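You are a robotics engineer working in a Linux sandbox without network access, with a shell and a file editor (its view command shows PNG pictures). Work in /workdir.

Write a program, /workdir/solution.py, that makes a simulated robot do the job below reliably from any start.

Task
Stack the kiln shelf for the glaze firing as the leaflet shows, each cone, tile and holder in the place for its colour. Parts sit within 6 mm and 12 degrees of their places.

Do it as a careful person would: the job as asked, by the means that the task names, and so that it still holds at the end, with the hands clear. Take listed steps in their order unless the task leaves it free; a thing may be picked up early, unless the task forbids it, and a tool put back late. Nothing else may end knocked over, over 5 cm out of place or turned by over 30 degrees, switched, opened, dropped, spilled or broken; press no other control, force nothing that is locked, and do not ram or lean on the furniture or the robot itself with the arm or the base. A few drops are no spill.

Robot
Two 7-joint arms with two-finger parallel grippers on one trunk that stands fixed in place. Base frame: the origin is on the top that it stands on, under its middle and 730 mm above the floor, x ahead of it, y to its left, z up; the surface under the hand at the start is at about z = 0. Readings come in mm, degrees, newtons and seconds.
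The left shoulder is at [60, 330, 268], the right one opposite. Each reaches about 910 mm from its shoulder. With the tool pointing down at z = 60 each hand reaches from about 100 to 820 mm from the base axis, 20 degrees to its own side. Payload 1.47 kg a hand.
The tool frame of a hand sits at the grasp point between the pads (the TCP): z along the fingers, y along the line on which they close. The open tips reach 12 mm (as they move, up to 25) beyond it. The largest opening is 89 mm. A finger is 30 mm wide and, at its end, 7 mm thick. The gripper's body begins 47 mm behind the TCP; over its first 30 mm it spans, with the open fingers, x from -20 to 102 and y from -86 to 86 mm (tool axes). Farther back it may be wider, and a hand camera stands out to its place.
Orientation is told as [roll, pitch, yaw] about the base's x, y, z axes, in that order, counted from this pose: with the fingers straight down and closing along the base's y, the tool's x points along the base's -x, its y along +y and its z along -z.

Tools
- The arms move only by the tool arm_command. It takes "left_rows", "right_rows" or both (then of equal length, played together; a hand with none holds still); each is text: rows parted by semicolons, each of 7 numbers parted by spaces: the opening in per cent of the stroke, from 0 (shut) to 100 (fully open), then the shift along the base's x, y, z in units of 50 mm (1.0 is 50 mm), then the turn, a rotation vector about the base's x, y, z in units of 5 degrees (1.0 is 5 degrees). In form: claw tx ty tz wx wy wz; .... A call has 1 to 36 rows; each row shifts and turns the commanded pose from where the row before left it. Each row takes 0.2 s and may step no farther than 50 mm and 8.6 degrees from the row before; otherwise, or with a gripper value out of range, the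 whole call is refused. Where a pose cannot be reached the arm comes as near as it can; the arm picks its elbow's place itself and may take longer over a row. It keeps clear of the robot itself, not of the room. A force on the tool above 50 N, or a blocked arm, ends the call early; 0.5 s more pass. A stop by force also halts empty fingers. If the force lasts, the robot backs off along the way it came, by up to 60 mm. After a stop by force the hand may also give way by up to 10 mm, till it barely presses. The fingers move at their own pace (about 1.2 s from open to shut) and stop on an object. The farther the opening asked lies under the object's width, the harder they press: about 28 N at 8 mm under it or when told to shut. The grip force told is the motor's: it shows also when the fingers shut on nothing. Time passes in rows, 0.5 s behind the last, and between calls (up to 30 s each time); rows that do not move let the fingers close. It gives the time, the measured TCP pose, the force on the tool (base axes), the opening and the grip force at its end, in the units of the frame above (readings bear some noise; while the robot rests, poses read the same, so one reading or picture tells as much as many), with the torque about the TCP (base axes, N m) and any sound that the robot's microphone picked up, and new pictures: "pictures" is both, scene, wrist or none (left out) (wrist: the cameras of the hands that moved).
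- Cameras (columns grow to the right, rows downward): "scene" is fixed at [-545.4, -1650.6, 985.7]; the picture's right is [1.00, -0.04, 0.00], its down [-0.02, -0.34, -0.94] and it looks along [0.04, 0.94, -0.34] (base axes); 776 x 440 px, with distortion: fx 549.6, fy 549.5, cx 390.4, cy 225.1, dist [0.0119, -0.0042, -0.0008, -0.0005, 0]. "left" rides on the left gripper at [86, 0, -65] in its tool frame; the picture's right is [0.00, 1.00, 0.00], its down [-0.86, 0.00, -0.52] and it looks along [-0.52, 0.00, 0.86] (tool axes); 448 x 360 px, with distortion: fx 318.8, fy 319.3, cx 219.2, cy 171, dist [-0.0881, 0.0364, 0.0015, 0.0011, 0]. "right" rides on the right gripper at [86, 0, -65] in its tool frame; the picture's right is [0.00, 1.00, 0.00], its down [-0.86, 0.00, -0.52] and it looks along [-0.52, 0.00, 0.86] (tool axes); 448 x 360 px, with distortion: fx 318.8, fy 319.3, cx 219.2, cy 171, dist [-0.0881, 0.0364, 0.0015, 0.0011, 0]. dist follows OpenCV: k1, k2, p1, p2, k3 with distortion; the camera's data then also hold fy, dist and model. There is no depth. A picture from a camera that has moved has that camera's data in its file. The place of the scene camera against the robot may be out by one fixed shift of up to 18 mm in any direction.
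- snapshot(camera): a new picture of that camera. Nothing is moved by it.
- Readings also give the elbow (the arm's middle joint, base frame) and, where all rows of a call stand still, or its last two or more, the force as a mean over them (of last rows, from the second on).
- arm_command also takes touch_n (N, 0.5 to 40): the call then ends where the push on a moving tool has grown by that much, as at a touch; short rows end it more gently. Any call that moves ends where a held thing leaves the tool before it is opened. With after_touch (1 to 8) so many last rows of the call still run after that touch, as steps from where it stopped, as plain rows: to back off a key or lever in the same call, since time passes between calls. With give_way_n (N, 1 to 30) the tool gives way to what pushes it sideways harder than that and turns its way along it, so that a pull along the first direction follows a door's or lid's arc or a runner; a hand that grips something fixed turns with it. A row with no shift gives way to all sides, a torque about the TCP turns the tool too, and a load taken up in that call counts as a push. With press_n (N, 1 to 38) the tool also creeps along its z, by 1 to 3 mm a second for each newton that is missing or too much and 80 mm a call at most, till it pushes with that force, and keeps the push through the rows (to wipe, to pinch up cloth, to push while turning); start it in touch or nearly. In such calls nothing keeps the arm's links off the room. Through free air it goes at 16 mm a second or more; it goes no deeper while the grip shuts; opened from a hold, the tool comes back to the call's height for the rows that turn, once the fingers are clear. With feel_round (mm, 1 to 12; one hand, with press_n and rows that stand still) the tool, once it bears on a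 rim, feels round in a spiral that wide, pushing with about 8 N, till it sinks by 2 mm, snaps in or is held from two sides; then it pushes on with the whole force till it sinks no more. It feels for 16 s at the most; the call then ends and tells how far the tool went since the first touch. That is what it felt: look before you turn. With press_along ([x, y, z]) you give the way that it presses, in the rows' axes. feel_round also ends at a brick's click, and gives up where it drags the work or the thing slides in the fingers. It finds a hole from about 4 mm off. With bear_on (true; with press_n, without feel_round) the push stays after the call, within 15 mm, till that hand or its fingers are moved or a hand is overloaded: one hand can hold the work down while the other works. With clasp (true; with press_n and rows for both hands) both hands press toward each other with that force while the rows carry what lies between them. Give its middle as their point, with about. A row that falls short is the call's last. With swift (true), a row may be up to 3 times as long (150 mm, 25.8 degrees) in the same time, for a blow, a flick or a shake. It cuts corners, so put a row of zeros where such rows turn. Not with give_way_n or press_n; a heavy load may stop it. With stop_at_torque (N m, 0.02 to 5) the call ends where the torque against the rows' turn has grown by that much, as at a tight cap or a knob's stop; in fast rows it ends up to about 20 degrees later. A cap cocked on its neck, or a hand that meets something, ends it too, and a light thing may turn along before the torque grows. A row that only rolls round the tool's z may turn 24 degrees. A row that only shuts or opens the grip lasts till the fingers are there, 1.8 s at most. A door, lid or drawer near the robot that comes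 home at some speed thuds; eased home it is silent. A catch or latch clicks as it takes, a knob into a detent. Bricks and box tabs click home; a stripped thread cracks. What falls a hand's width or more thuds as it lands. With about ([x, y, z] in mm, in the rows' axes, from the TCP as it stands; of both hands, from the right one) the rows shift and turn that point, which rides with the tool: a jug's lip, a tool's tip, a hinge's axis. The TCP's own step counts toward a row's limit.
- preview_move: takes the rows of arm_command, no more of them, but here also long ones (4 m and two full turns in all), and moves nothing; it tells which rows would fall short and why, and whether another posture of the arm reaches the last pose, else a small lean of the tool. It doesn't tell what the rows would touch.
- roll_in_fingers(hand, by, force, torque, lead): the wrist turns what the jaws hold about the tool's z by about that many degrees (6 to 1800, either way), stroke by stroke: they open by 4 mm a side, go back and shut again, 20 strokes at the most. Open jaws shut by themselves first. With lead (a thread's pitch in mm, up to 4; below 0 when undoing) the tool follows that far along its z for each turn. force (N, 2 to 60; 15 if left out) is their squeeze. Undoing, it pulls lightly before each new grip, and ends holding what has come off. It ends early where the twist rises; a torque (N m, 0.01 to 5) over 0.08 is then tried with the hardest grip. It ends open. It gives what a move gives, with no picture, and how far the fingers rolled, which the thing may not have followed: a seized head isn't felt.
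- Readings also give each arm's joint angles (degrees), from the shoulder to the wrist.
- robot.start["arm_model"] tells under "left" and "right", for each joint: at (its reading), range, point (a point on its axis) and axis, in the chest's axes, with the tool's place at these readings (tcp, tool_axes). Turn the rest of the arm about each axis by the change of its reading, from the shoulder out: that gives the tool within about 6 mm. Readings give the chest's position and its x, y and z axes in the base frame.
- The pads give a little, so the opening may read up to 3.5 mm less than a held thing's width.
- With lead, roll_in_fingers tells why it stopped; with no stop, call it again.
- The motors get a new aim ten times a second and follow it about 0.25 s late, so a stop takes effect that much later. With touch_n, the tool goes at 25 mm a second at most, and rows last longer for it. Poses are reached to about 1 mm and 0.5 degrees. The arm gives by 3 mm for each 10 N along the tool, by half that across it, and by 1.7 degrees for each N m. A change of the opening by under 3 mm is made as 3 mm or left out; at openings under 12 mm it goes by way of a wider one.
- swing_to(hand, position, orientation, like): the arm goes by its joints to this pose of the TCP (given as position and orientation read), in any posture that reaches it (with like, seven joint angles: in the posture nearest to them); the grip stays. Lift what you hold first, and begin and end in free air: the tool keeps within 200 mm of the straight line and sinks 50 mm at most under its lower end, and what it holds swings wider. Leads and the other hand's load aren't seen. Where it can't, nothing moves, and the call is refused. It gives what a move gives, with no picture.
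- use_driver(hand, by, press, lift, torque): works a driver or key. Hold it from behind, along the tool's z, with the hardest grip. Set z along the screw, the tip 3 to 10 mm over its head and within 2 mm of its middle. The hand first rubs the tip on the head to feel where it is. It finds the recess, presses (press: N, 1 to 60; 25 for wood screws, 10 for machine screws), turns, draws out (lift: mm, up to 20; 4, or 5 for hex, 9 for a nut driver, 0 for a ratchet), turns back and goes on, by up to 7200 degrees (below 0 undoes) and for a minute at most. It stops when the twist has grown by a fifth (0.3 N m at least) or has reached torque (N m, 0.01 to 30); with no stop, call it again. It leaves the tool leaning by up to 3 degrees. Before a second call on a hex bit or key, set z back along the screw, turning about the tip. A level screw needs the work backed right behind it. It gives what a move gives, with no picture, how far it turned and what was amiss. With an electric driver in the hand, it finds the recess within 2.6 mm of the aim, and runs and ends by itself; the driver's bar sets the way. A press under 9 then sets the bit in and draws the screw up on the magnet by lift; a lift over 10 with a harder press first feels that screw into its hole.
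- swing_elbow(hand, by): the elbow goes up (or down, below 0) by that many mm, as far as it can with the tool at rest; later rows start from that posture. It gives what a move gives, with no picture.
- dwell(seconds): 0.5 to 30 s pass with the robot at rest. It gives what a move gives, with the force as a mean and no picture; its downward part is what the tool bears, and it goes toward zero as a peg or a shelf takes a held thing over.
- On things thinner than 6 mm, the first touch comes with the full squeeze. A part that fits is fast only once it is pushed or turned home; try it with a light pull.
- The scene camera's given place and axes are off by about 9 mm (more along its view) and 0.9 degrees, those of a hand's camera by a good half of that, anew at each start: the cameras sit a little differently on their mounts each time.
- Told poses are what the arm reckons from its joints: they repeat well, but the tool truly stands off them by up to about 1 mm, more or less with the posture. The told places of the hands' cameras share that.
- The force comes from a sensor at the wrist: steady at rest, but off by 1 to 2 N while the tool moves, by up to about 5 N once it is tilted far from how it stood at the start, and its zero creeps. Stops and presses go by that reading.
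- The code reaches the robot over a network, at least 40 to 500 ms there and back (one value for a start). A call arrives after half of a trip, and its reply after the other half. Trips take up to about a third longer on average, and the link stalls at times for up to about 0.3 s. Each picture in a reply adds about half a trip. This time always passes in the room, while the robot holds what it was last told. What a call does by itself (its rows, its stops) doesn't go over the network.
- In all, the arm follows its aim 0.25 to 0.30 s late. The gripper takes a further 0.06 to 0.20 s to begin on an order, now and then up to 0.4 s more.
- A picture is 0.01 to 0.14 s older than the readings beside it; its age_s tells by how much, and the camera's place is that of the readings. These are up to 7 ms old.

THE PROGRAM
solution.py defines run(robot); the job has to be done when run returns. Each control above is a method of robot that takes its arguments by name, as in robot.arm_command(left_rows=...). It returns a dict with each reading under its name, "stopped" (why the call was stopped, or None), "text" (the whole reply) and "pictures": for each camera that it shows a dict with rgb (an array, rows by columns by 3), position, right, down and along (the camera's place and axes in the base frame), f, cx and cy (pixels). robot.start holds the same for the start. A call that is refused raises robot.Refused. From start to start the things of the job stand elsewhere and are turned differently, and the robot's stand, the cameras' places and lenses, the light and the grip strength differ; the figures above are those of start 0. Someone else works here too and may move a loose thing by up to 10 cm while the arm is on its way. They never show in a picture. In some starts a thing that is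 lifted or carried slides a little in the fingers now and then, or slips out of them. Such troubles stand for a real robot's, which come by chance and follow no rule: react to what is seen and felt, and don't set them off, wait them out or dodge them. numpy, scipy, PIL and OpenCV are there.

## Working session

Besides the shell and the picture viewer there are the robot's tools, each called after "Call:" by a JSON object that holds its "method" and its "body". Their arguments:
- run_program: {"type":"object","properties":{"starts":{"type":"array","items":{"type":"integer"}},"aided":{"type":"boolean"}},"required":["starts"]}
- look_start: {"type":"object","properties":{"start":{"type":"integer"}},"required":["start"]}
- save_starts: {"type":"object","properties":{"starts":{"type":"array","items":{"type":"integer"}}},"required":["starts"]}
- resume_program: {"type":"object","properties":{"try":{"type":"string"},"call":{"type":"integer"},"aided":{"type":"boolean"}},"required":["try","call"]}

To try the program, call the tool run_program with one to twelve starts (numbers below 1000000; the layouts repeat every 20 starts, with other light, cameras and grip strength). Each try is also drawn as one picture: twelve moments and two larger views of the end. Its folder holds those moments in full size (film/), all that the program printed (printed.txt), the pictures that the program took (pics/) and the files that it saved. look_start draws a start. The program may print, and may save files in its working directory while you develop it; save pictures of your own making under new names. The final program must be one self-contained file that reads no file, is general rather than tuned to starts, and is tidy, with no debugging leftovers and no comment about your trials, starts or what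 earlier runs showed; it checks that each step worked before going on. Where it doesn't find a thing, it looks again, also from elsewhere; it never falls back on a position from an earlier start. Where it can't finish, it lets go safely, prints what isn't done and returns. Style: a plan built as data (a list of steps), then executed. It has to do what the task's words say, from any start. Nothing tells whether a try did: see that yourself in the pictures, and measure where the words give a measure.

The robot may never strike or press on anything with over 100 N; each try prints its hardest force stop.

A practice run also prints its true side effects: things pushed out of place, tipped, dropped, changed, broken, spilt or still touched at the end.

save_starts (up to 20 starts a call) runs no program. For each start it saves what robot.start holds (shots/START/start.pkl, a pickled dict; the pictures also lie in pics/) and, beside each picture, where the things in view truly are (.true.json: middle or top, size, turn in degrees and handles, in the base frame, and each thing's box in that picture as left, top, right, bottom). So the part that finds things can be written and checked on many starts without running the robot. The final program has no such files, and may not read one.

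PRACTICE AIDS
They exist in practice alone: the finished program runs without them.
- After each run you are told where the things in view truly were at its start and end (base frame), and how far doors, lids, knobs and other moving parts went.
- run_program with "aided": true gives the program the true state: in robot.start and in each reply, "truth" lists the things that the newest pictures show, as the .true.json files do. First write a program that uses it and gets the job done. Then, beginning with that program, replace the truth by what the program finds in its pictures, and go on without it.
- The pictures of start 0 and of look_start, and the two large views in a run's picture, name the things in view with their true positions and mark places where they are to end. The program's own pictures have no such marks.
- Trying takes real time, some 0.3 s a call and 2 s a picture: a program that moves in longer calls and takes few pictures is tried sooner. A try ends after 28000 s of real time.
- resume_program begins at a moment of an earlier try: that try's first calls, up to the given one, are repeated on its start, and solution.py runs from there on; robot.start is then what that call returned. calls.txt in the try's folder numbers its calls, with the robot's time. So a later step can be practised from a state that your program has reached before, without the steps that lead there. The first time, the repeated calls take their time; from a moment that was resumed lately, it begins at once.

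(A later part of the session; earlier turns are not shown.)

```bash
cd /workdir && cat src/c_vision.py src/d_find.py
```

```text
# ---------------------------------------------------------------- pictures

OPPONENT = np.array([[0.33, 0.34, 0.33], [1.0, -1.0, 0.0], [0.5, 0.5, -1.0]], np.float32)

# A colour is a streak from light to shade in (log red/green, log blue/green), and the streak's width.
COLOURS = {"blue": ((-0.09, 0.22), (-0.18, 0.50), 0.10), "green": ((-0.22, -0.21), (-0.30, -0.55), 0.14),
           "pink": ((0.30, 0.00), (0.38, -0.08), 0.12), "yellow": ((0.08, -0.48), (0.20, -0.95), 0.12),
           "red": ((0.41, -0.24), (0.90, -0.80), 0.13), "white": ((0.01, -0.03), (0.05, -0.09), 0.06),
           "grey": ((0.07, -0.13), (0.22, -0.50), 0.08), "tan": ((0.10, -0.21), (0.24, -0.60), 0.08)}
MARK_TINT = (0.10, -0.16)


def colour_match(tint, brightness, colour):
    light, shade, width = (np.float32(value) for value in COLOURS[colour])
    share = ((tint - light) @ (shade - light) / np.square(shade - light).sum()).clip(0, 1)
    off = np.square(tint - light - share[..., None] * (shade - light)).sum(axis=-1)
    return np.exp(-off / width ** 2) * (brightness / 25 - 0.4).clip(0, 1)


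@dataclass
class Camera:
    """What is learned about a hand camera: how it truly sits, and its colour cast."""
    mount: np.ndarray = field(default_factory=pose)
    cast: np.ndarray = field(default_factory=lambda: np.zeros(2, np.float32))


class View:
    """One picture of a hand camera."""

    def __init__(self, picture, camera, tool, opening):
        self.camera, self.tool = camera, tool
        axes = np.column_stack([picture["right"], picture["down"], picture["along"]])
        self.told = pose(picture["position"], Rotation.from_matrix(axes).as_matrix())
        self.focal = np.array([picture["f"], picture.get("fy", picture["f"])])
        self.middle = np.array([picture["cx"], picture["cy"]])
        self.lens = np.array(picture.get("dist", np.zeros(5)), float)
        self.rgb = np.asarray(picture["rgb"], np.float32)
        self.size = np.array(self.rgb.shape[1::-1])
        self.channels = cv2.GaussianBlur(self.rgb @ OPPONENT.T, (0, 0), 0.6)
        logs = np.log(cv2.GaussianBlur(self.rgb, (0, 0), 0.9) + 6)
        self.tint = np.dstack([logs[..., 0] - logs[..., 1], logs[..., 2] - logs[..., 1]])
        self.grain = float(np.median(np.linalg.norm(np.diff(self.channels, axis=1), axis=2)))
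        self.fingers = finger_solids(opening + 1.0, grow=2.0)
        self.matches = {}

    @property
    def frame(self):
        return self.told @ self.camera.mount

    @property
    def eye(self):
        return self.frame[:3, 3]

    def project(self, points, frame=None):
        local = apply(inverse(self.frame if frame is None else frame), points)
        flat = local[..., :2] / np.maximum(local[..., 2:], 1e-3)
        x, y = np.clip(flat[..., 0], -1.4, 1.4), np.clip(flat[..., 1], -1.4, 1.4)
        k1, k2, p1, p2, k3 = self.lens
        square = x * x + y * y
        gain = 1 + square * (k1 + square * (k2 + square * k3))
        bent = np.stack([x * gain + 2 * p1 * x * y + p2 * (square + 2 * x * x),
                         y * gain + p1 * (square + 2 * y * y) + 2 * p2 * x * y], axis=-1)
        return bent * self.focal + self.middle

    def shows(self, points, blockers=()):
        """Which points lie in the picture, behind neither the fingers nor the given things."""
        pixels = self.project(points)
        shown = np.all((pixels > 4) & (pixels < self.size - 5), axis=1)
        own_eye = self.eye
        for solids, frame, grow in self.bodies(blockers):
            local, eye = (points - frame[:3, 3]) @ frame[:3, :3], (own_eye - frame[:3, 3]) @ frame[:3, :3]
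            for solid in solids:
                shown[shown] = ~solid.hides(local[shown], eye, grow)
        return shown

    def bodies(self, blockers):
        return [(self.fingers, self.tool, 0.0)] + [(thing.shape.solids, thing.pose, thing.halo) for thing in blockers]

    def covered(self, blockers):
        """A mask of the pixels that the fingers and the given things take up."""
        mask = np.zeros(self.rgb.shape[:2], np.float32)
        for solids, frame, grow in self.bodies(blockers):
            for solid in solids:
                corners = solid.corners + 1.5 * grow * np.sign(solid.corners - solid.middle)
                cv2.fillConvexPoly(mask, cv2.convexHull(self.project(apply(frame, corners)).round().astype(np.int32)), 1.0)
        return mask

    def likeness(self, colour):
        """How well each pixel matches a colour, from 0 to 1."""
        if colour not in self.matches:
            self.matches[colour] = colour_match(self.tint - self.camera.cast, self.channels[..., 0], colour)
        return self.matches[colour]


def sample(image, pixels):
    """The image at these pixels (rows of them), read between its own."""
    pixels = pixels.astype(np.float32)
    return cv2.remap(image, pixels[..., 0], pixels[..., 1], cv2.INTER_CUBIC, borderMode=cv2.BORDER_REPLICATE)


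class Floor:
    """A grid on a level plane, onto which pictures are laid."""

    def __init__(self, low, high, step):
        self.step = step
        self.xy = np.stack(np.meshgrid(np.arange(low[0], high[0], step), np.arange(low[1], high[1], step), indexing="ij"), axis=-1)

    def lay(self, view, image, z, blockers):
        pixels = view.project(np.dstack([self.xy, np.full(self.xy.shape[:2], z)]))
        seen = np.all((pixels > 2) & (pixels < view.size - 3), axis=2)
        return sample(image, pixels), seen & (sample(view.covered(blockers), pixels) < 0.1)

    def peaks(self, score, count, apart):
        score, cells = score.copy(), []
        for _ in range(count):
            cell = np.unravel_index(score.argmax(), score.shape)
            if score[cell] <= 0:
                break
            cells.append(cell)
            score[np.linalg.norm(self.xy - self.xy[cell], axis=2) < apart] = 0
        return cells


# ---------------------------------------------------------------- fitting shapes to pictures

LIKELY, SURE = 0.45, 0.68      # grades of agreement between a pose and the pictures


@dataclass
class Trace:
    """Edge points of a shape, and where a picture shows an edge near each."""
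    view: View
    points: np.ndarray
    pixels: np.ndarray
    normals: np.ndarray
    offsets: np.ndarray
    lengths: np.ndarray
    found: np.ndarray
    ways: np.ndarray            # the axis of the shape along which each edge mainly runs
    zoom: float                 # by how much all allowances in pixels are widened, as the camera is so near

    def misses(self, at, frame=None):
        return ((self.view.project(apply(at, self.points), frame) - self.pixels) * self.normals).sum(axis=1) - self.offsets


def trace(view, kind, at, reach, blockers=(), by_colour=False):
    """Looks across each visible edge for the nearest strong step; by_colour, for the end of the part's colour."""
    shape, eye = kind.shape, apply(inverse(at), view.eye)
    shown, outline = shape.visible(eye)
    index = np.flatnonzero(shown & outline if by_colour else shown)
    index = index[view.shows(apply(at, shape.points[index]), blockers)]
    points, outline = shape.points[index], outline[index]
    across = unit(np.cross(shape.tangents[index], eye - points))
    across *= np.where((across * shape.faces[index].sum(axis=1)).sum(axis=1) < 0, -1, 1)[:, None]
    beside = points + 1.5 * across
    for solid in shape.solids:
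        outline &= ~solid.hides(2 * beside - eye, eye, 0.0)
    pixels = view.project(apply(at, points))
    along = view.project(apply(at, points + shape.tangents[index])) - pixels
    outward = view.project(apply(at, points + across)) - pixels
    lengths = np.linalg.norm(along, axis=1) / np.maximum(np.linalg.norm(outward, axis=1), 1e-6) * shape.lengths[index]
    keep = (outline | (not by_colour)) & (lengths > 0.3 * shape.lengths[index])
    if not keep.any():
        return None
    points, pixels, along, lengths = points[keep], pixels[keep], unit(along[keep]), lengths[keep]
    normals = along[:, ::-1] * [-1, 1]
    normals *= np.sign((normals * outward[keep]).sum(axis=1))[:, None]

    zoom = max(1.0, 200 / np.linalg.norm(eye - kind.middle))
    reach = round(reach * zoom)
    steps = np.arange(-reach - 2, reach + 2.1, 0.5)
    line = pixels[:, None] + steps[:, None] * normals[:, None]
    if by_colour:
        profile = sample(view.likeness(kind.colour), line)
        slope, least = profile[:, 2:-4] - profile[:, 4:-2], 0.08
    else:
        profile = sum(sample(view.channels, line + aside * along[:, None]) for aside in (-1.3, 0, 1.3)) / 3
        slope, least = np.linalg.norm(profile[:, 2:-4] - profile[:, 4:-2], axis=2), 1.2 + 1.2 * view.grain
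    peak = (slope[:, 1:-1] >= slope[:, 2:]) & (slope[:, 1:-1] > slope[:, :-2]) & (slope[:, 1:-1] > least)
    merit = peak * np.sqrt(slope[:, 1:-1].clip(0)) * np.exp(-(steps[4:-4] / reach) ** 2)
    if kind.vivid and not by_colour:
        match = sample(view.likeness(kind.colour), line)
        merit *= np.maximum(match[:, :-8], match[:, 8:]) > 0.3
    best, each = merit.argmax(axis=1) + 1, np.arange(len(points))
    before, top, after = (slope[each, best + k] for k in (-1, 0, 1))
    offsets = steps[best + 3] + np.clip(0.25 * (before - after) / np.minimum(before - 2 * top + after, -1e-6), -0.5, 0.5)
    return Trace(view, points, pixels, normals, offsets, lengths, merit.max(axis=1) > 0,
                 np.abs(shape.tangents[index[keep]]).argmax(axis=1), zoom)


def traces(views, kind, at, reach, blockers=(), by_colour=False):
    return [t for t in (trace(view, kind, at, reach, blockers, by_colour) for view in views) if t is not None]


def solve(misses, start, weights, spread, scale):
    """Robust least squares on misses in pixels, with each unknown drawn toward zero by its spread."""
    x, prior = np.array(start, float), np.diag(1 / np.square(np.asarray(spread, float)))
    base = misses(x)
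    slopes = np.column_stack([(misses(x + nudge) - base) / 0.05 for nudge in 0.05 * np.eye(len(x))])
    step = np.zeros(len(x))
    for _ in range(5):
        weighted = slopes.T * (weights / (1 + ((base + slopes @ step) / scale) ** 2) ** 2)
        step = -np.linalg.solve(weighted @ slopes + prior, weighted @ base + prior @ x)
    return x + step


def fit(kind, start, views, spread, reaches=(5, 3, 2), blockers=(), by_colour=False, pivot=None):
    """The pose near start at which the shape's edges lie on those of the pictures."""
    pivot = pose(apply(start, kind.middle)) if pivot is None else pivot
    local, x = inverse(pivot) @ start, np.zeros(6)
    for reach in reaches:
        seen = traces(views, kind, pivot @ twist(x) @ local, reach, blockers, by_colour)
        if not seen:
            break
        weights = np.concatenate([t.found * t.lengths / max(t.lengths.sum(), 40 * kind.shape.spacing) for t in seen]) * 40
        x = solve(lambda y: np.concatenate([t.misses(pivot @ twist(y) @ local) / t.zoom for t in seen]),
                  x, weights, spread, 0.7 * reach)
    return pivot @ twist(x) @ local


def skin_match(kind, at, views, blockers=()):
    """How far a part's visible skin has the part's colour in the pictures, from 0 to 1."""
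    matches = []
    for view in views:
        facing = (kind.shape.skin_normals @ at[:3, :3].T * unit(view.eye - apply(at, kind.shape.skin))).sum(axis=1) > 0.2
        skin = apply(at, kind.shape.skin[facing])
        skin = skin[view.shows(skin, blockers)]
        if len(skin):
            matches.append(sample(view.likeness(kind.colour), view.project(skin)[None])[0])
    return min(1.0, np.concatenate(matches).mean() / 0.45) if matches else 0.0


def agreement(kind, at, views, blockers=(), unseen=0.0):
    """How far the pictures bear out a pose, from 0 to 1; unseen where they show too little of the part."""
    seen = traces(views, kind, at, 2, blockers)
    shown = sum((np.bincount(t.ways, t.lengths, 3) for t in seen), np.zeros(3))
    if shown.sum() < 0.12 * kind.shape.lengths.sum():
        return unseen
    met = sum(np.bincount(t.ways, t.lengths * t.found * np.exp(-(t.offsets / (kind.slack * t.zoom)) ** 2), 3) for t in seen)
    edges = met.sum() / shown.sum()
    weakest = ((met + 10 * edges) / (shown + 10))[:2].min()
    return min(edges, weakest + 0.2) * skin_match(kind, at, views, blockers)


# ---------------------------------------------------------------- searching pictures for a part


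def search_by_top(kind, rest, views, floor, count, blockers=()):
    """Poses at which the outline of a flat-topped part, lying as in rest, matches the pictures."""
    points, tangents = apply(rest, kind.shape.points), kind.shape.tangents @ rest[:3, :3].T
    z = points[:, 2].max()
    on_top = points[:, 2] > z - 0.5
    points, tangents = points[on_top, :2] @ [1, 1j], tangents[on_top, :2] @ [1, 1j]
    grain, cover = np.zeros(floor.xy.shape[:2], np.complex64), np.zeros(floor.xy.shape[:2], np.float32)
    for view in views:
        laid, seen = floor.lay(view, view.channels, z, blockers)
        slope = (np.square(cv2.Sobel(laid, -1, 0, 1) + 1j * cv2.Sobel(laid, -1, 1, 0)) / 64).sum(axis=2)
        grain += seen * slope / (np.abs(slope) + (1.5 + view.grain) ** 2)
        cover += seen
    grain /= np.maximum(cover, 1) + 0.25
    spectrum = fft.fft2(ndimage.gaussian_filter(grain, 0.7))
    best, best_yaw = np.zeros(cover.shape), np.zeros(cover.shape)
    for yaw in np.arange(0, kind.period, np.degrees(1.5 * floor.step / np.abs(points).max())):
        spin = np.exp(1j * np.radians(yaw))
        cells = points * spin / floor.step
        stencil = np.zeros_like(grain)
        np.add.at(stencil, (np.rint(cells.real).astype(int) % grain.shape[0], np.rint(cells.imag).astype(int) % grain.shape[1]),
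                  -(tangents * spin) ** 2 / len(points))
        score = fft.ifft2(spectrum * fft.fft2(stencil).conj()).real
        best_yaw[score > best] = yaw
        best = np.maximum(best, score)
    return [upright(*floor.xy[cell], 0, best_yaw[cell]) @ rest for cell in floor.peaks(best, count, 12)]


def search_by_colour(kind, z, views, floor, count, blockers=()):
    """Places at height z where all pictures show a patch of the part's colour and about its size."""
    disc = cv2.getStructuringElement(cv2.MORPH_ELLIPSE, (int(kind.patch / floor.step) | 1,) * 2)
    total, cover = np.zeros(floor.xy.shape[:2], np.float32), np.zeros(floor.xy.shape[:2], np.float32)
    for view in views:
        laid, seen = floor.lay(view, view.likeness(kind.colour), z, blockers)
        total += seen * cv2.morphologyEx(laid.clip(0, 1), cv2.MORPH_TOPHAT, disc)
        cover += seen
    score = ndimage.gaussian_filter((total / (cover + 1)) ** 2, kind.patch / 8 / floor.step)
    return [floor.xy[cell] for cell in floor.peaks(score - 0.01, count, kind.patch / 3)]


def nearest_views(views, point, blockers, count=5):
    showing = [view for view in views if view.shows(point[None], blockers)[0]]
    return sorted(showing, key=lambda view: np.linalg.norm(view.eye - point))[:count]


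def best_fits(kind, tries, views, blockers, keep=4):
    """The most promising of some rough poses, fitted, with their agreement; the best first."""
    if kind.patch:
        tries = [fit(kind, at, views[:3], kind.spread, (kind.patch // 8 + 4, 8, 4), blockers, by_colour=True) for at in tries]
    results = []
    for at in sorted(tries, key=lambda at: -agreement(kind, at, views[:3], blockers))[:keep]:
        for reaches in ((5, 4, 3), (4, 3, 2)):
            at = fit(kind, at, views, kind.spread, reaches, blockers)
        results.append((agreement(kind, at, views, blockers), at))
    return sorted(results, key=lambda result: -result[0])


def locate(kind, rest, views, floor, blockers, count=4):
    """Poses that a part, lying as in rest, may have on the floor's grid, with their agreement; the best first."""
    middle = apply(rest, kind.middle)
    if kind.patch:
        starts = [[upright(*xy, 0, yaw) @ shifted(rest, -middle * (1, 1, 0)) for yaw in np.arange(0, kind.period, 45)]
                  for xy in search_by_colour(kind, middle[2], views, floor, count, blockers)]
    else:
        starts = [[at] for at in search_by_top(kind, rest, views, floor, count, blockers)]
    results = []
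    for tries in starts:
        near = nearest_views(views, apply(tries[0], kind.middle), blockers)
        if not near or skin_match(kind, tries[0], near, blockers) < 0.25:
            continue
        fits = best_fits(kind, tries, near, blockers)
        if kind.spread is TIPPED and fits[0][0] > 0.4:
            tipped = [turned(at, turn(turn(Z, way) @ X, 16), kind.middle) for _, at in fits[:2] for way in range(0, 360, 90)]
            fits += best_fits(kind, tipped, near, blockers, 2)
        results += fits
        if max(score for score, _ in results) > SURE:
            break
    return sorted(results, key=lambda result: -result[0])


def calibrate(camera, views, sightings):
    """Finds how a hand camera truly sits, from its views of the shelf's marks. Gives the shelf's pose.

    The sightings are those views in which the shelf was found, each with the pose that fits it alone.
    Each view may be shifted a little, since the arm stands off its readings by up to a millimetre.
    """
    start = upright(*sightings[0][1][:2, 3], BOARD_TOP, yaw_of(sightings[0][1]))
    seen = [t for view, at in sightings for t in traces([view], SHELF, at, 2)]
    x = np.zeros(12 + 3 * len(views))
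    spread = [6, 6, 8, 0.6, 0.6, 0.6, 50, 50, 0.3, 0.02, 0.02, 20] + [0.25] * 3 * len(views)

    def misses(y):
        shifts = dict(zip(views, y[12:].reshape(-1, 3)))
        return np.concatenate([t.misses(start @ twist(y[6:12]), shifted(t.view.told, shifts[t.view]) @ twist(y[:6])) for t in seen])

    for scale, reach in ((40, 0), (10, 0), (3, 6), (3, 4), (1.5, 3), (1.0, 3), (1.0, 0)):
        x = solve(misses, x, np.concatenate([t.found for t in seen]), spread, scale)
        camera.mount, shelf = twist(x[:6]), start @ twist(x[6:12])
        if reach:
            seen = traces(views, SHELF, shelf, reach)
    mark = apply(shelf, [(SETTER_X + dx, dy, SHELF_THICK) for dx in (-15, 0, 15) for dy in range(-70, 71, 10)])
    tints = np.vstack([sample(view.tint, view.project(mark)[None])[0][view.shows(mark)] for view in views])
    camera.cast = np.median(tints, axis=0) - np.float32(MARK_TINT)
    for view in views:
        view.matches.clear()
    return shelf
```

```bash
cd /workdir && cat src/e_arm.py src/f_world.py
```

```text
# ---------------------------------------------------------------- the arms

SIDES = {"left": 1, "right": -1}


class Trouble(Exception):
    """A move or a check that did not come out as it should."""


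def heading(frame):
    """The yaw of a tool pose, and the lean that is left when the yaw is taken out."""
    spin = Rotation.from_matrix(frame[:3, :3] @ FINGERS_DOWN).as_quat(canonical=True)
    yaw = np.degrees(2 * np.arctan2(spin[2], spin[3]))
    return yaw, turn_vector(turn(Z, -yaw) @ frame[:3, :3] @ FINGERS_DOWN)


def camera_pose(target, away, yaw, pitch):
    """The tool pose from which the hand camera looks at a point."""
    axes = tool_axes(yaw, pitch)
    return pose(np.asarray(target) - axes @ (CAMERA_LOOKS * away + CAMERA_AT), axes)


class Arm:
    def __init__(self, robot, name):
        self.robot, self.name, self.side = robot, name, SIDES[name]
        self.shoulder = np.array(robot.start["chest position"]) + robot.start["arm_model"][name]["point"][0]
        self.camera = Camera()
        self.reply = robot.start
        self.aim = self.tool
        self.asked_opening = STROKE
        self.load, self.load_at = None, None

    @property
    def tool(self):
        roll, pitch, yaw = self.reply[f"{self.name}_orientation"]
        return pose(self.reply[f"{self.name}_position"], tool_axes(yaw, pitch, roll))

    @property
    def opening(self):
        return self.reply[f"{self.name}_gripper_width"]

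    @property
    def joints(self):
        return self.reply[f"{self.name}_joint angles"]

    def bearing(self, frame):
        out = frame[:3, 3] - self.shoulder
        return np.degrees(np.arctan2(out[1], out[0]))

    def winding(self, frame):
        """How far the wrist is wound at a pose, 0 to 360 degrees; both ends are its stops."""
        return self.side * (heading(frame)[0] - self.bearing(frame)) % 360

    def route(self, goals, step, swivel):
        """Poses along straight lines through the goals, turning the way round that the wrist can."""
        points, start = [], self.aim
        by_joint = self.joints[6] + 180
        wound = by_joint + wrap(self.winding(start) - by_joint)
        for end in goals:
            (yaw, lean), (end_yaw, end_lean) = heading(start), heading(end)
            swept = self.bearing(end) - self.bearing(start)
            swing = wrap(end_yaw - yaw)
            if abs(swing) > 15 or abs(swept) > 15:
                swing = self.side * (self.winding(end) - wound) + swept
            wound += self.side * (swing - swept)
            angle = abs(swing) + np.linalg.norm(end_lean - lean)
            count = int(np.ceil(max(distance(start, end) / step, angle / swivel, 0.5)))
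            for share in np.arange(1, count + 1) / count:
                points.append(pose(start[:3, 3] + share * (end[:3, 3] - start[:3, 3]),
                                   turn(Z, yaw + share * swing) @ turn(lean + share * (end_lean - lean), 1.0) @ FINGERS_DOWN))
            start = end
        return points

    def rows(self, goals, step, swivel):
        points = [self.aim] + self.route(goals, step, swivel)
        return [np.r_[(end[:3, 3] - start[:3, 3]) / 50, turn_vector(end[:3, :3] @ start[:3, :3].T) / 5]
                for start, end in zip(points, points[1:])]

    def as_text(self, rows):
        claw = np.clip(100 * self.asked_opening / STROKE, 0, 100)
        return {f"{self.name}_rows": ";".join(" ".join(f"{v:.5f}" for v in (claw, *row)) for row in rows)}

    def can_reach(self, *goals):
        rows = self.rows(goals, 160.0, 60.0)
        return "fall short" not in self.robot.preview_move(**self.as_text(rows))["text"]

    def move(self, *goals, step=40.0, swivel=8.0, opening=None, picture=False, **guard):
        """Goes through the poses in straight lines. Gives why it was stopped, or None."""
        if opening is not None:
            self.asked_opening = opening
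        rows = self.rows(goals, step, swivel) + [np.zeros(6)] * (picture or not goals)
        for first in range(0, len(rows), 36):
            last = first + 36 >= len(rows)
            self.reply = self.robot.arm_command(**self.as_text(rows[first:first + 36]), **guard,
                                                **({"pictures": "wrist"} if picture and last else {}))
            if self.reply["stopped"]:
                self.aim = self.tool
                return self.reply["stopped"]
        if goals:
            self.aim = goals[-1]
            if distance(self.aim, self.tool) > 2.0 or angle_between(self.aim, self.tool) > 1.5:
                self.aim = self.tool
            else:
                self.aim = shifted(self.aim, 0.2 * (self.tool[:3, 3] - self.aim[:3, 3]))
        return None

    def go(self, *goals, **how):
        stopped = self.move(*goals, **how)
        if stopped:
            raise Trouble(f"the {self.name} arm was stopped: {stopped}")
        if goals and (distance(goals[-1], self.tool) > 5 or angle_between(goals[-1], self.tool) > 4):
            raise Trouble(f"the {self.name} arm fell short")

    def swing(self, position, yaw):
        """Goes by the joints to a pose with the fingers down, in the posture with the elbow straight up."""
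        goal = pose(position, tool_axes(yaw))
        like = [-self.side * self.bearing(goal), -45, 0, 135, 0, 85, self.winding(goal) - 180]
        self.reply = self.robot.swing_to(hand=self.name, position=list(position), orientation=[0, 0, yaw], like=like)
        self.aim = self.tool

    def view(self):
        if self.name not in self.reply.get("pictures", {}):
            self.move(picture=True)
        return View(self.reply["pictures"][self.name], self.camera, self.tool, self.opening)


# ---------------------------------------------------------------- what stands where

RUNNER_TOP = 22.0
PLAYS = (10.0, 7.0, 4.0)        # gaps between the pads and a part, before it is taken and after it is let go


@dataclass(eq=False)
class Thing:
    kind: Kind
    pose: np.ndarray = None     # None while it is in a hand, or not found
    halo: float = 2.0           # the room that a hand leaves it

    @property
    def shape(self):
        return self.kind.shape

    @property
    def middle(self):
        return apply(self.pose, self.kind.middle)


def fixture(name, frame, halo, *solids):
    shape = Shape(1.0)
    shape.solids.extend(solids)
    return Thing(Kind(name, shape, ""), frame, halo)


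class World:
    def __init__(self, shelf, shoulders):
        self.shelf = Thing(SHELF, shelf, 1.0)
        self.parts = [Thing(kind) for kind in (*HOLDERS.values(), SETTER, BAT, PROP, PROP, *TILES.values(), *CONES.values())]
        ring = 62 * np.array([(np.cos(angle), np.sin(angle)) for angle in np.arange(12) * np.pi / 6])
        column = Solid(np.vstack([at_height(ring, 0), at_height(ring, 330)]))
        leaflet = Solid([(x, y, z) for x, z in ((178, -12), (372, 253), (372, -12)) for y in (20, 485)])
        self.fixtures = [self.shelf,
                         fixture("table", pose(), 1.0, block((-500, 1200), (-1200, 1200), (-40, 0))),
                         fixture("board", shelf, 1.0, block((-160, 160), (-320, 320), (-BOARD_TOP, 0))),
                         fixture("leaflet", shelf, 10.0, leaflet),
                         *(fixture("column", pose((x, y, 0)), 5.0, column) for x, y, _ in shoulders)]

    def add_racks(self):
        """The racks stay where the tiles first stood, and the runners where the bat first lay."""
        for part in self.standing():
            if part.kind in TILES.values():
                self.fixtures.append(fixture("rack", part.pose, 1.0, block((-25, 25), (-10, 10), (0, 8))))
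            if part.kind is BAT and part.pose[2, 3] > BOARD_TOP + 5:
                self.fixtures.append(fixture("runners", part.pose, 1.0,
                                             *(block((-33, 33), (y - 10, y + 10), (-10, 0)) for y in (-55, 55))))

    def all(self, kind):
        return [part for part in self.parts if part.kind is kind]

    def standing(self, *but):
        return [part for part in self.parts if part.pose is not None and part not in but]

    def clearance(self, solids, frame, but=(), enough=6.0):
        for thing in self.fixtures + self.standing(*but):
            enough = gap_between(solids, frame, thing.shape.solids, thing.pose, enough + thing.halo) - thing.halo
        return enough

    def levels(self, kind):
        """The heights at which a loose part may stand, the likeliest first."""
        return (RUNNER_TOP,) * (kind is BAT) + (BOARD_TOP, 0.0, BOARD_TOP + SHELF_THICK)


# ---------------------------------------------------------------- choosing a grip


@functools.lru_cache(maxsize=None)
def hand_solids(opening):
    return finger_solids(opening) + HAND_BODY


@dataclass(eq=False)
class Grip:
    """A way to take a part and bring it to a goal."""
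    part: Thing
    hold: Hold
    frame: np.ndarray           # the tool in the part's axes
    spin: float                 # which of a symmetric part's turns it is set down in
    arm: Arm
    taking: float               # the opening before it is taken
    leaving: float              # the opening after it is let go
    cost: float


def way_up(tool):
    """The direction nearest to straight up that runs along the pads."""
    return unit(Z - tool[2, 1] * tool[:3, 1])


def widest_play(world, part, tool, width):
    """The widest gap with which the hand can come down to a pose and shut there, and the room that is left."""
    room = world.clearance(hand_solids(width), tool, [part])
    for play in PLAYS if room >= 0 else ():
        opening = min(STROKE, width + 2 * play)
        if all(world.clearance(hand_solids(opening), shifted(tool, height * way_up(tool)), [part], 1.0) >= 0
               for height in (0, 12, 30, 60)):
            return opening
    return None


def strain(arm, tool):
    """A cost for poses near the wrist's stops, far out, or close to the arm's own column."""
    out = np.linalg.norm(tool[:2, 3] - arm.shoulder[:2])
    return max(0.0, abs(arm.winding(tool) - 180) - 125) / 6 + max(0.0, out - 480) / 60 + max(0.0, 220 - out) / 20


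def grips(world, arms, part, goal):
    """All grips that are clear of the other things both where the part is and at its goal."""
    for hold, side, lean, spin in itertools.product(part.kind.holds, (1, -1), (0, -12, 12, -24, 24),
                                                    np.arange(0, 360, part.kind.period)):
        along = turn(hold.across, lean) @ -Z
        axes = np.column_stack([np.cross(side * hold.across, along), side * hold.across, along])
        for back in np.arange(0, hold.depth, 2.0):
            frame = pose(hold.pinch + (hold.depth - back - tip_reach(hold.width)) * along, axes)
            ends = part.pose @ frame, goal @ upright(0, 0, 0, spin) @ frame
            taking = widest_play(world, part, ends[0], hold.width)
            leaving = taking and widest_play(world, part, ends[1], hold.width)
            if leaving:
                cost = hold.cost + abs(lean) / 4 + back / 2 + (2 * PLAYS[0] + hold.width - taking) / 4
                for arm in arms:
                    if all(abs(arm.winding(end) - 180) < 158 for end in ends):
                        yield Grip(part, hold, frame, spin, arm, taking, leaving, cost + sum(strain(arm, end) for end in ends))
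                break
```

```bash
cd /workdir && cat src/g_work.py src/h_plan.py dev_log.py
```

```text
# ---------------------------------------------------------------- looking and carrying

LOOSE = (20, 20, 20, 2, 2, 20)
SHELF_LOOKS = ((20, 15, 280), (90, 5, 270), (160, 20, 270), (225, 0, 270))      # yaw to the hand's side, pitch, distance
SIDE_LOOKS = ((0, 240, 180, 15, 370), (0, 240, 90, 25, 370), (30, 250, 50, 5, 350))     # x and y from the shelf first


class Worker:
    def __init__(self, robot):
        self.arms = [Arm(robot, name) for name in SIDES]
        self.world = None

    # ---- getting about

    def park(self, arm):
        """Takes an arm out of the way, and undoes the twist that its elbow gathers along straight lines."""
        rest = (300, 450 * arm.side, 330)
        if distance(arm.tool, pose(rest)) > 20:
            arm.move(shifted(arm.aim, max(0, 260 - arm.aim[2, 3]) * Z))
            arm.swing(rest, arm.side * 150)

    def way(self, arm, goal):
        """Up, across and down to a pose, high enough to clear all that is known."""
        start = arm.aim
        bodies = [(hand_solids(round(arm.opening)), pose())]
        if arm.load:
            bodies.append((arm.load.shape.solids, arm.load_at))
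        for height in np.arange(max(start[2, 3], goal[2, 3], 0 if arm.load else 150), 420, 12):
            way = [shifted(end, (height - end[2, 3]) * Z) for end in (start, goal)]
            across = arm.route(way, 25, 12)[len(arm.route(way[:1], 25, 12)):]
            if not self.world or all(self.world.clearance(solids, tool @ at, enough=16) >= 15 for tool in across for solids, at in bodies):
                return way + [goal]
        raise Trouble("no clear way")

    def travel(self, arm, goal, **how):
        for other in self.arms:
            if other is not arm:
                self.park(other)
        arm.go(*self.way(arm, goal), **how)

    def look_from(self, arm, tool):
        self.travel(arm, tool, opening=STROKE, picture=True)
        return arm.view()

    # ---- finding things

    def shelf_in(self, view, floor):
        fits = [fit(SHELF, at, [view], LOOSE, (6, 4, 2, 2)) for at in search_by_top(SHELF, pose(BOARD_TOP * Z), [view], floor, 2)]
        return max((at for at in fits if agreement(SHELF, at, [view]) > SURE),
                   key=lambda at: agreement(SHELF, at, [view]), default=None)

    def survey(self):
        """Finds the shelf, learns how the cameras sit, and finds the parts."""
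        left, right = self.arms
        for arm, y in ((left, 0), (right, 0), (left, 200), (right, -200)):
            view = self.look_from(arm, camera_pose((330, y, 24), 470, 90 * arm.side, 25))
            rough = self.shelf_in(view, Floor((100, -450), (650, 450), 3.0))
            if rough is not None:
                break
        else:
            raise Trouble("the shelf is not to be seen")
        middle, views, shelves = np.r_[rough[:2, 3], BOARD_TOP + SHELF_THICK], [], []
        for arm in self.arms:
            own = [self.look_from(arm, camera_pose(middle, away, yaw * arm.side, pitch)) for yaw, pitch, away in SHELF_LOOKS]
            sightings = [(view, self.shelf_in(view, Floor(middle - 140, middle + 140, 2.5))) for view in own]
            sightings = [(view, at) for view, at in sightings if at is not None]
            if len(sightings) < 2:
                raise Trouble(f"the {arm.name} camera does not show the shelf's marks")
            own += [self.look_from(arm, camera_pose(middle + (x, y * arm.side, 0), away, yaw * arm.side, pitch))
                    for x, y, yaw, pitch, away in SIDE_LOOKS]
            shelves.append(calibrate(arm.camera, own, sightings))
            views += own
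        x, y = np.mean([shelf[:2, 3] for shelf in shelves], axis=0)
        self.world = World(upright(x, y, BOARD_TOP, np.mean([yaw_of(shelf) for shelf in shelves])),
                           [arm.shoulder for arm in self.arms])
        for part in self.world.parts:
            self.search(part, views, Floor(middle - (260, 420, 0), middle + (260, 420, 0), 2.5))
        self.world.add_racks()

    def search(self, part, views, floor):
        """Sets the part's pose from these views; to None where they do not show it."""
        kind, others, results = part.kind, self.world.standing(part), []
        for level in self.world.levels(kind):
            results += [(score, at) for score, at in locate(kind, pose(level * Z), views, floor, others)
                        if all(np.linalg.norm(apply(at, kind.middle) - other.middle) > 12 for other in others)]
            if any(score > SURE for score, _ in results):
                break
        score, at = max(results, key=lambda result: result[0], default=(0, None))
        part.pose = at if score > LIKELY else None
        if part.pose is not None and kind.spread is TIPPED and tilt_of(at) < 7:
            level = min(self.world.levels(kind), key=lambda z: abs(z - at[2, 3]))
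            at = upright(*at[:2, 3], level, yaw_of(at))
            part.pose = fit(kind, at, nearest_views(views, apply(at, kind.middle), others), LEVEL, (3, 2), others)

    def views_of(self, point, away, count, turn_by=0):
        """Views of a point from several sides, by whichever hand gets there."""
        views = []
        for arm in sorted(self.arms, key=lambda arm: strain(arm, pose(point, tool_axes(arm.side * 120))) - arm.side * point[1] / 200):
            if len(views) < count:
                for each in self.arms:
                    self.park(each)
            for winding in np.array((180, 100, 260, 50, 300)) + turn_by:
                tool = camera_pose(point, away, arm.bearing(pose(point)) + arm.side * winding, 8)
                if len(views) < count and abs(arm.winding(tool) - 180) < 150 and arm.can_reach(tool):
                    views.append(self.look_from(arm, tool))
        return views

    def find(self, part, near=None):
        """Looks for a part round a point, and then all over the table."""
        if near is not None:
            near = np.r_[near[:2], 30]
            self.search(part, self.views_of(near, 340, 3), Floor(near - 170, near + 170, 2.0))
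        if near is None or part.pose is None:
            middle = self.world.shelf.middle
            views = [view for y in (260, 0, -260) for view in self.views_of(middle + y * Y, 400, 3, 25)]
            self.search(part, views, Floor(middle - (300, 480, 0), middle + (300, 480, 0), 2.5))
        if part.pose is None:
            raise Trouble(f"the {part.kind.name} is not to be seen")

    def confirm(self, part, views, unseen=0.0):
        """Whether the views show the part about where it is thought to be; if so, its pose is made exact."""
        others = self.world.standing(part)
        at = fit(part.kind, part.pose, views, LEVEL, (6, 4, 2, 2), others)
        if agreement(part.kind, at, views, others, unseen) < LIKELY:
            return False
        part.pose = at
        return True

    # ---- taking and setting down

    def choose_grip(self, parts, goal):
        for arm in self.arms:
            self.park(arm)
        options = [grip for part in parts for grip in grips(self.world, self.arms, part, goal)]
        for grip in sorted(options, key=lambda grip: grip.cost):
            ends = grip.part.pose @ grip.frame, goal @ upright(0, 0, 0, grip.spin) @ grip.frame
            if grip.arm.can_reach(*(shifted(end, height * Z) for end in ends for height in (90, 0, 90))):
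                return grip
        raise Trouble(f"no way to take the {parts[0].kind.name} to its place")

    def take(self, grip):
        arm, part, width = grip.arm, grip.part, grip.hold.width
        tool = part.pose @ grip.frame
        view = self.look_from(arm, shifted(tool, (50 + part.kind.radius) * way_up(tool) + 0.3 * part.kind.radius * tool[:3, 0]))
        if not self.confirm(part, [view]):
            self.find(part, part.middle)
            raise Trouble(f"the {part.kind.name} has moved")
        tool = part.pose @ grip.frame
        top = apply(part.pose, part.shape.corners)[:, 2].max()
        above = shifted(tool, (top - tool[2, 3] + tip_reach(grip.taking) + 12) * way_up(tool))
        arm.go(above, opening=grip.taking)
        stopped = arm.move(tool, step=5, touch_n=3, picture=True)
        view, others = arm.view(), self.world.standing(part)
        at = fit(part.kind, part.pose, [view], (1.5, 1.5, 0.5, 0.3, 0.3, 2), (4, 2, 2), others)
        if stopped or agreement(part.kind, at, [view], others, 1.0) < LIKELY or distance(at, part.pose) > 4:
            arm.go(above)
            self.find(part, part.middle)
            raise Trouble(f"the {part.kind.name} was not between the fingers")
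        arm.go(opening=max(0.0, width - 8))
        if not -4.5 < arm.opening - width < 2.0:
            arm.go(opening=grip.taking)
            arm.go(above)
            self.find(part, part.middle)
            raise Trouble(f"the jaws did not close on the {part.kind.name} as they should")
        arm.load, arm.load_at = part, squared(inverse(arm.tool) @ part.pose, grip.hold)
        part.pose = None
        arm.go(shifted(arm.aim, 16 * Z), step=4, picture=True)
        self.see_load(grip, arm.view())

    def see_load(self, grip, view, spread=(1.0, 0.5, 0.2, 0.2, 2, 0.2)):
        """Finds how the part sits in the fingers."""
        arm, kind = grip.arm, grip.part.kind
        at = view.tool @ arm.load_at
        pivot = pose(apply(at, grip.hold.pinch), view.tool[:3, :3])
        at = fit(kind, at, [view], spread, (6, 4, 2, 2), pivot=pivot)
        arm.load_at = inverse(view.tool) @ at
        return agreement(kind, at, [view])

    def set_down(self, grip, goal):
        arm = grip.arm
        self.travel(arm, shifted(goal, 12 * Z) @ inverse(arm.load_at), step=30, swivel=6, picture=True)
        self.see_load(grip, arm.view())
        arm.go(shifted(goal, 5 * Z) @ inverse(arm.load_at), step=4, touch_n=3)
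        if not arm.move(shifted(goal, -10 * Z) @ inverse(arm.load_at), step=1.2, touch_n=2.5, picture=True):
            raise Trouble("it did not touch down")
        self.let_go(grip)

    def insert(self, grip, step):
        arm, setter = grip.arm, self.world.all(SETTER)[0]

        def goal():
            return step.goal(self.world) @ upright(0, 0, 0, grip.spin)

        self.travel(arm, shifted(goal(), (step.sunk + 8) * Z) @ inverse(arm.load_at), step=30, swivel=6, picture=True)
        for attempt in range(9):
            for _ in range(3):
                view = arm.view()
                self.see_load(grip, view)
                held = Thing(grip.part.kind, view.tool @ arm.load_at, 1.0)
                setter.pose = fit(SETTER, setter.pose, [view], (30, 30, 1, 0.01, 0.01, 30), (5, 3, 2, 2), self.world.standing(setter) + [held])
                aim = shifted(goal(), (step.sunk + 3) * Z)
                print("   off", (held.pose[:3, 3] - aim[:3, 3]).round(2), turn_vector(held.pose[:3, :3] @ aim[:3, :3].T).round(1), setter.pose[2, 3].round(2))
                if np.abs(held.pose[:2, 3] - aim[:2, 3]).max() < 0.45 and angle_between(held.pose, aim) < 1.0 and held.pose[2, 3] < aim[2, 3] + 2:
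                    break
                arm.go(aim @ inverse(arm.load_at), step=3, picture=True)
            start = arm.aim
            stopped = arm.move(shifted(start, -(step.sunk + 12) * Z), step=1.2, touch_n=2.5, picture=True)
            short = (arm.tool @ arm.load_at)[2, 3] - goal()[2, 3]
            print("   short", round(short, 2), stopped, arm.reply[arm.name + "_contact_force"])
            if short < 3:
                return self.let_go(grip)
            arm.go(shifted(start, (np.random.uniform(-1, 1), np.random.uniform(-1, 1), 0)), step=3, picture=True)
        raise Trouble("it does not go in")

    def recover(self):
        for arm in self.arms:
            if arm.load:
                part, arm.load = arm.load, None
                if arm.reply[f"{arm.name}_grasp_force"] > 5 and arm.opening > arm.asked_opening + 3:
                    arm.move(shifted(arm.aim, -150 * Z), step=3, touch_n=2.5)
                arm.move(opening=min(STROKE, arm.asked_opening + 24))
                near = arm.aim[:3, 3]
                arm.move(shifted(arm.aim, 80 * Z))
                self.find(part, near)

    def let_go(self, grip):
        arm, part = grip.arm, grip.part
        at = arm.tool @ arm.load_at
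        part.pose, arm.load = upright(*at[:3, 3], yaw_of(at)), None
        arm.go(opening=grip.leaving)
        top = apply(part.pose, part.shape.corners)[:, 2].max()
        arm.go(shifted(arm.aim, (top - arm.aim[2, 3] + tip_reach(grip.leaving) + 12) * way_up(arm.aim)), step=12)


def squared(part_in_tool, hold):
    """A part's pose in the tool's axes once the jaws have centred it and turned it square to them."""
    across = part_in_tool[:3, :3] @ hold.across
    square = Rotation.align_vectors([np.sign(across[1]) * Y], [across])[0].as_matrix()
    at = turned(part_in_tool, square, hold.pinch)
    return shifted(at, -apply(at, hold.pinch)[1] * Y)


# ---------------------------------------------------------------- the leaflet's steps


@dataclass(eq=False)
class Step:
    """Bring a part of this kind to a place, given in the axes of the shelf or of the setter."""
    kind: Kind
    base: Kind
    place: tuple
    sunk: float = 0.0           # how deep it goes into a socket or slot

    def goal(self, world):
        base = world.shelf if self.base is SHELF else world.all(self.base)[0]
        return base.pose @ pose(self.place)


BAT_UNDERSIDE = SHELF_THICK + PROP_HEIGHT
PLAN = [
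    Step(PROP, SHELF, (BRIDGE_X, -PROP_Y, SHELF_THICK)),
    Step(PROP, SHELF, (BRIDGE_X, PROP_Y, SHELF_THICK)),
    Step(HOLDERS["blue"], SHELF, (BRIDGE_X, 0, SHELF_THICK)),
    Step(BAT, SHELF, (BRIDGE_X, 0, BAT_UNDERSIDE)),
    Step(HOLDERS["green"], SHELF, (BRIDGE_X, 0, BAT_UNDERSIDE + BAT_THICK)),
    Step(SETTER, SHELF, (SETTER_X, 0, SHELF_THICK)),
    *(Step(CONES[colour], SETTER, (0, SOCKET_Y[colour], SETTER_FLOOR), SETTER_HEIGHT - SETTER_FLOOR)
      for colour in ("yellow", "pink", "white")),
    *(Step(TILES[colour], SETTER, (0, SLOT_Y[colour], SETTER_FLOOR), SETTER_HEIGHT - SETTER_FLOOR)
      for colour in ("blue", "green")),
]


def run(robot):
    worker = Worker(robot)
    worker.survey()
    world, placed = worker.world, []
    for step in PLAN:
        for attempt in range(4):
            try:
                parts = [part for part in world.all(step.kind) if part not in placed]
                for part in parts:
                    if part.pose is None:
                        worker.find(part)
                grip = worker.choose_grip(parts, step.goal(world))
                worker.take(grip)
                if step.sunk:
                    worker.insert(grip, step)
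                else:
                    worker.set_down(grip, step.goal(world) @ upright(0, 0, 0, grip.spin))
                grip.part.pose[2, 3] = step.goal(world)[2, 3]
                tool = grip.arm.aim
                worker.confirm(grip.part, [worker.look_from(grip.arm, shifted(tool, 40 * Z + 20 * tool[:3, 0]))])
                placed.append(grip.part)
                break
            except Trouble as trouble:
                print(trouble)
                worker.recover()
        else:
            break
    for arm in worker.arms:
        worker.park(arm)


# ================================================================ DEV ONLY
import pickle, time, traceback
np.set_printoptions(suppress=True, precision=2, linewidth=200)
_L = []; _T = {}; _out = []; _p = print
def print(*a): _out.append(f"[{len(_L)}] " + " ".join(str(x) for x in a))
class _Proxy:
    def __init__(s, r):
        s.r, s.start = r, r.start; s.Refused = r.Refused
    def __getattr__(s, n):
        f = getattr(s.r, n)
        def g(**k):
            rep = f(**k)
            _L.append((n, k, dict(rep)))
            if rep.get('stopped') and 'as much as was asked' not in rep['stopped']: print('STOP', rep['stopped'])
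            if 'sound' in rep.get('text', '').lower() or 'thud' in rep.get('text', ''): print('SOUND', [l for l in rep['text'].split('\n') if 'sound' in l.lower() or 'thud' in l])
            return rep
        return g
def _kind_of(n):
    for w, k in (('prop', PROP), ('bat', BAT), ('setter', SETTER), ('shelf', SHELF)):
        if w in n: return k
    for D, k in ((HOLDERS, 'holder'), (CONES, 'cone'), (TILES, 'tile')):
        if k in n: return ([v for c, v in D.items() if c in n] + [None])[0]
def _err(kind, at):
    T = next((r['truth'] for n, k, r in _L[::-1] if r.get('pictures') and 'truth' in r), [])
    T = [t for t in T if _kind_of(t['name']) is kind]
    if not T or at is None: return ''
    m = apply(at, kind.middle); t = min(T, key=lambda t: np.linalg.norm(m - t['centre']))
    return f"err {(m - t['centre']).round(1)} {wrap(yaw_of(at) - t['yaw'] - 90, kind.period):.1f} tilt {tilt_of(at):.1f}/{t['tilt']}"
def _wrap(cls, name, after):
    f = getattr(cls, name)
    def g(self, *a, **k):
        r = f(self, *a, **k); after(self, r, *a, **k); return r
    setattr(cls, name, g)
def _ag(w, part, views): return round(agreement(part.kind, part.pose, nearest_views(views, part.middle, ()) or views, w.world.standing(part)), 2) if part.pose is not None else None
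_wrap(Worker, 'search', lambda w, r, part, views, floor: print('search', part.kind.name, _ag(w, part, views), None if part.pose is None else (part.pose[:3, 3].round(1), round(yaw_of(part.pose)), round(tilt_of(part.pose)))))
_wrap(Worker, 'confirm', lambda w, r, part, views, *a: print('  confirm', part.kind.name, r, _ag(w, part, views), _err(part.kind, part.pose)))
_wrap(Worker, 'choose_grip', lambda w, g, *a: print('GRIP', g.part.kind.name, g.arm.name, 'w', g.hold.width, 'yaw', round(heading(g.part.pose @ g.frame)[0]), 'lean', round(180 - tilt_of(g.frame)), 'z', g.frame[2, 3].round(1), 'open', g.taking, g.leaving, 'cost', round(g.cost, 1)))
_wrap(Worker, 'see_load', lambda w, r, g, v, *a, **k: print('  load', np.round(r, 2), 'w', g.arm.opening, (g.arm.load_at @ g.frame)[:3, 3].round(2), turn_vector((g.arm.load_at @ g.frame)[:3, :3]).round(1), _err(g.part.kind, v.tool @ g.arm.load_at)))
_W = []; _E = []
_wrap(Worker, '__init__', lambda w, r, *a: _W.append(w))
_wrap(Worker, 'confirm', lambda w, r, part, views, *a: _E.append((len(_L), part.kind.name, part.pose.copy())))
_wrap(Worker, 'search', lambda w, r, part, *a: part.pose is not None and _E.append((len(_L), part.kind.name, part.pose.copy())))
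_wrap(Worker, 'see_load', lambda w, r, g, v, *a, **k: _E.append((len(_L), g.part.kind.name, v.tool @ g.arm.load_at)))
_run = run
def run(robot):
    t0 = time.process_time()
    try: _run(_Proxy(robot))
    except Exception: print(traceback.format_exc())
    print('cpu', round(time.process_time() - t0), 'calls', len(_L))
    open('dev.txt', 'w').write("\n".join(_out) + "\n")
    pickle.dump((dict(robot.start), _L), open('log.pkl', 'wb'))
    pickle.dump(({a.name: (a.camera.mount, a.camera.cast) for a in _W[0].arms}, _E), open('est.pkl', 'wb'))
    _p("\n".join(_out[-2:])[-120:])
```

```bash
cd /workdir && cat rl.py lv.py lt.py tr.py; ls runs; ls runs/013_start2 runs/013_start2/film | head -40
```

```text
import glob,pickle,time,sys
import numpy as np
np.set_printoptions(suppress=True,precision=2,linewidth=200)
exec(''.join(open(f).read() for f in sorted(glob.glob('/workdir/src/[a-h]_*.py'))))
from PIL import Image
KINDS={k.name:k for k in [SHELF,PROP,BAT,SETTER,*HOLDERS.values(),*CONES.values(),*TILES.values()]}
def kind_of(n):
    for w, k in (('prop', PROP), ('bat', BAT), ('setter', SETTER), ('shelf', SHELF)):
        if w in n: return k
    for D, k in ((HOLDERS, 'holder'), (CONES, 'cone'), (TILES, 'tile')):
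        if k in n: return ([v for c, v in D.items() if c in n] + [None])[0]
def true_pose(t):
    k=kind_of(t['name']); return upright(*t['centre'],t['yaw']+90)@pose(-k.middle)
class Run:
    def __init__(s,R):
        s.start,s.L=pickle.load(open(f'/workdir/runs/{R}/log.pkl','rb'))
        c,s.E=pickle.load(open(f'/workdir/runs/{R}/est.pkl','rb'))
        s.cams={h:Camera(*v) for h,v in c.items()}
    def view(s,i):
        while not s.L[i-1][2].get('pictures'): i-=1
        r=s.L[i-1][2]; h=list(r['pictures'])[0]; ro,p,y=r[h+'_orientation']
        v=View(r['pictures'][h],s.cams[h],pose(r[h+'_position'],tool_axes(y,p,ro)),r[h+'_gripper_width']); v.truth=r.get('truth',[]); v.i=i
        return v
    def est(s,i): return [(KINDS[n],p) for j,n,p in s.E if j==i]
def true(v,kind): return [true_pose(t) for t in v.truth if kind_of(t['name']) is kind]
def draw(view,items,k=2,blockers=()):
    im=cv2.resize(view.rgb.astype('u1'),None,fx=k,fy=k,interpolation=cv2.INTER_CUBIC)
    for kind,at in items:
        t=trace(view,kind,at,2,blockers)
        if t is None: continue
        for p,f,o in zip(t.pixels,t.found,t.offsets):
            cv2.circle(im,tuple(int(round(v)) for v in (p+.5)*k-.5),1,(0,255,0) if f and abs(o)<kind.slack*t.zoom else (255,0,0),-1)
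    cv2.putText(im,str(view.i),(3,14),0,0.5,(255,0,255),1)
    return im
def montage(ims,cols,out='pics/a.png'):
    ims=list(ims)
    while len(ims)%cols: ims.append(ims[0]*0)
    Image.fromarray(np.vstack([np.hstack(ims[i:i+cols]) for i in range(0,len(ims),cols)])).save(out)
if __name__=='__main__':
    R=Run(sys.argv[1])
    montage([draw(R.view(int(i)),R.est(int(i)),float(sys.argv[3])) for i in sys.argv[4:]],int(sys.argv[2]))
import sys,pickle,numpy as np,cv2
from PIL import Image
# lv.py run cols scale calls...   (call numbers as in dev.txt)
R,cols,sc=sys.argv[1],int(sys.argv[2]),float(sys.argv[3])
st,L=pickle.load(open(f'runs/{R}/log.pkl','rb'))
ims=[]
for a in sys.argv[4:]:
    i=int(a)
    while not L[i-1][2].get('pictures'): i-=1
    for h,p in L[i-1][2]['pictures'].items():
        im=cv2.resize(np.ascontiguousarray(p['rgb']),None,fx=sc,fy=sc,interpolation=cv2.INTER_CUBIC)
        cv2.putText(im,f'{i} {h}',(3,14),0,0.5,(255,0,255),1);ims.append(im)
while len(ims)%cols: ims.append(ims[0]*0)
Image.fromarray(np.vstack([np.hstack(ims[i:i+cols]) for i in range(0,len(ims),cols)])).save('pics/a.png')
import sys,pickle,numpy as np
st,L=pickle.load(open(f'runs/{sys.argv[1]}/log.pkl','rb'))
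w=sys.argv[4] if len(sys.argv)>4 else None
for i in range(int(sys.argv[2]),min(len(L),int(sys.argv[3]))+1):
    n,k,r=L[i-1]
    if n!='arm_command': print(i,n,r['text'][:200]); continue
    h='left' if 'left_rows' in k else 'right'
    rows=k[h+'_rows'].split(';')
    print(i,h,r['time_s'],len(rows),'claw',rows[0].split()[0][:5],r[h+'_position'],r[h+'_orientation'],'F',r[h+'_contact_force'],'T',r[h+'_torque'],'w',r[h+'_gripper_width'],r[h+'_grasp_force'],(r['stopped'] or '')[:70],[ (t['centre'],t['yaw'],t['tilt']) for t in r.get('truth',[]) if w and w in t['name'] and r.get('pictures')])
# true in-hand position over a run
import sys,pickle,glob,numpy as np
for f in sorted(glob.glob('/workdir/src/[a]_*.py')): exec(open(f).read())
np.set_printoptions(suppress=True,precision=1,linewidth=200)
st,L=pickle.load(open(f'runs/{sys.argv[1]}/log.pkl','rb'))
for i,(n,k,r) in enumerate(L,1):
    if n!='arm_command' or not r.get('pictures'): continue
    h='left' if 'left_rows' in k else 'right'
    if r[h+'_grasp_force']<5 and not r['stopped']: continue
    ro,p,y=r[h+'_orientation']; T=pose(r[h+'_position'],tool_axes(y,p,ro))
    if not r['truth']: continue
    t=min(r['truth'],key=lambda t:np.linalg.norm(T[:3,3]-t['centre']))
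    print(i,r['time_s'],t['name'][:22],apply(inverse(T),t['centre']),round(wrap(t['yaw']-y,90)),t['tilt'],'w',r[h+'_gripper_width'],r[h+'_grasp_force'],'F',r[h+'_contact_force'],(r['stopped'] or '')[28:60])
002_start1
003_start0
005_start247
006_start247
007_start7
008_start15
008_start4
009_start100
009_start121
009_start14
009_start16
009_start18
009_start2
009_start289
009_start3
009_start4
009_start6
009_start8
009_start9
010_start0
011_start0
011_start4
012_start0
012_start1
012_start2
012_start3
013_start2
013_start3
013_start5
013_start6
013_start7
013_start8
runs/013_start2:
calls.txt
dev.txt
est.pkl
film
film.png
log.pkl
pics
printed.txt
solution.py

runs/013_start2/film:
00_0s.png
01_16s.png
02_38s.png
03_51s.png
04_65s.png
05_84s.png
06_103s.png
07_115s.png
08_132s.png
09_149s.png
10_181s.png
11_197s.png
```

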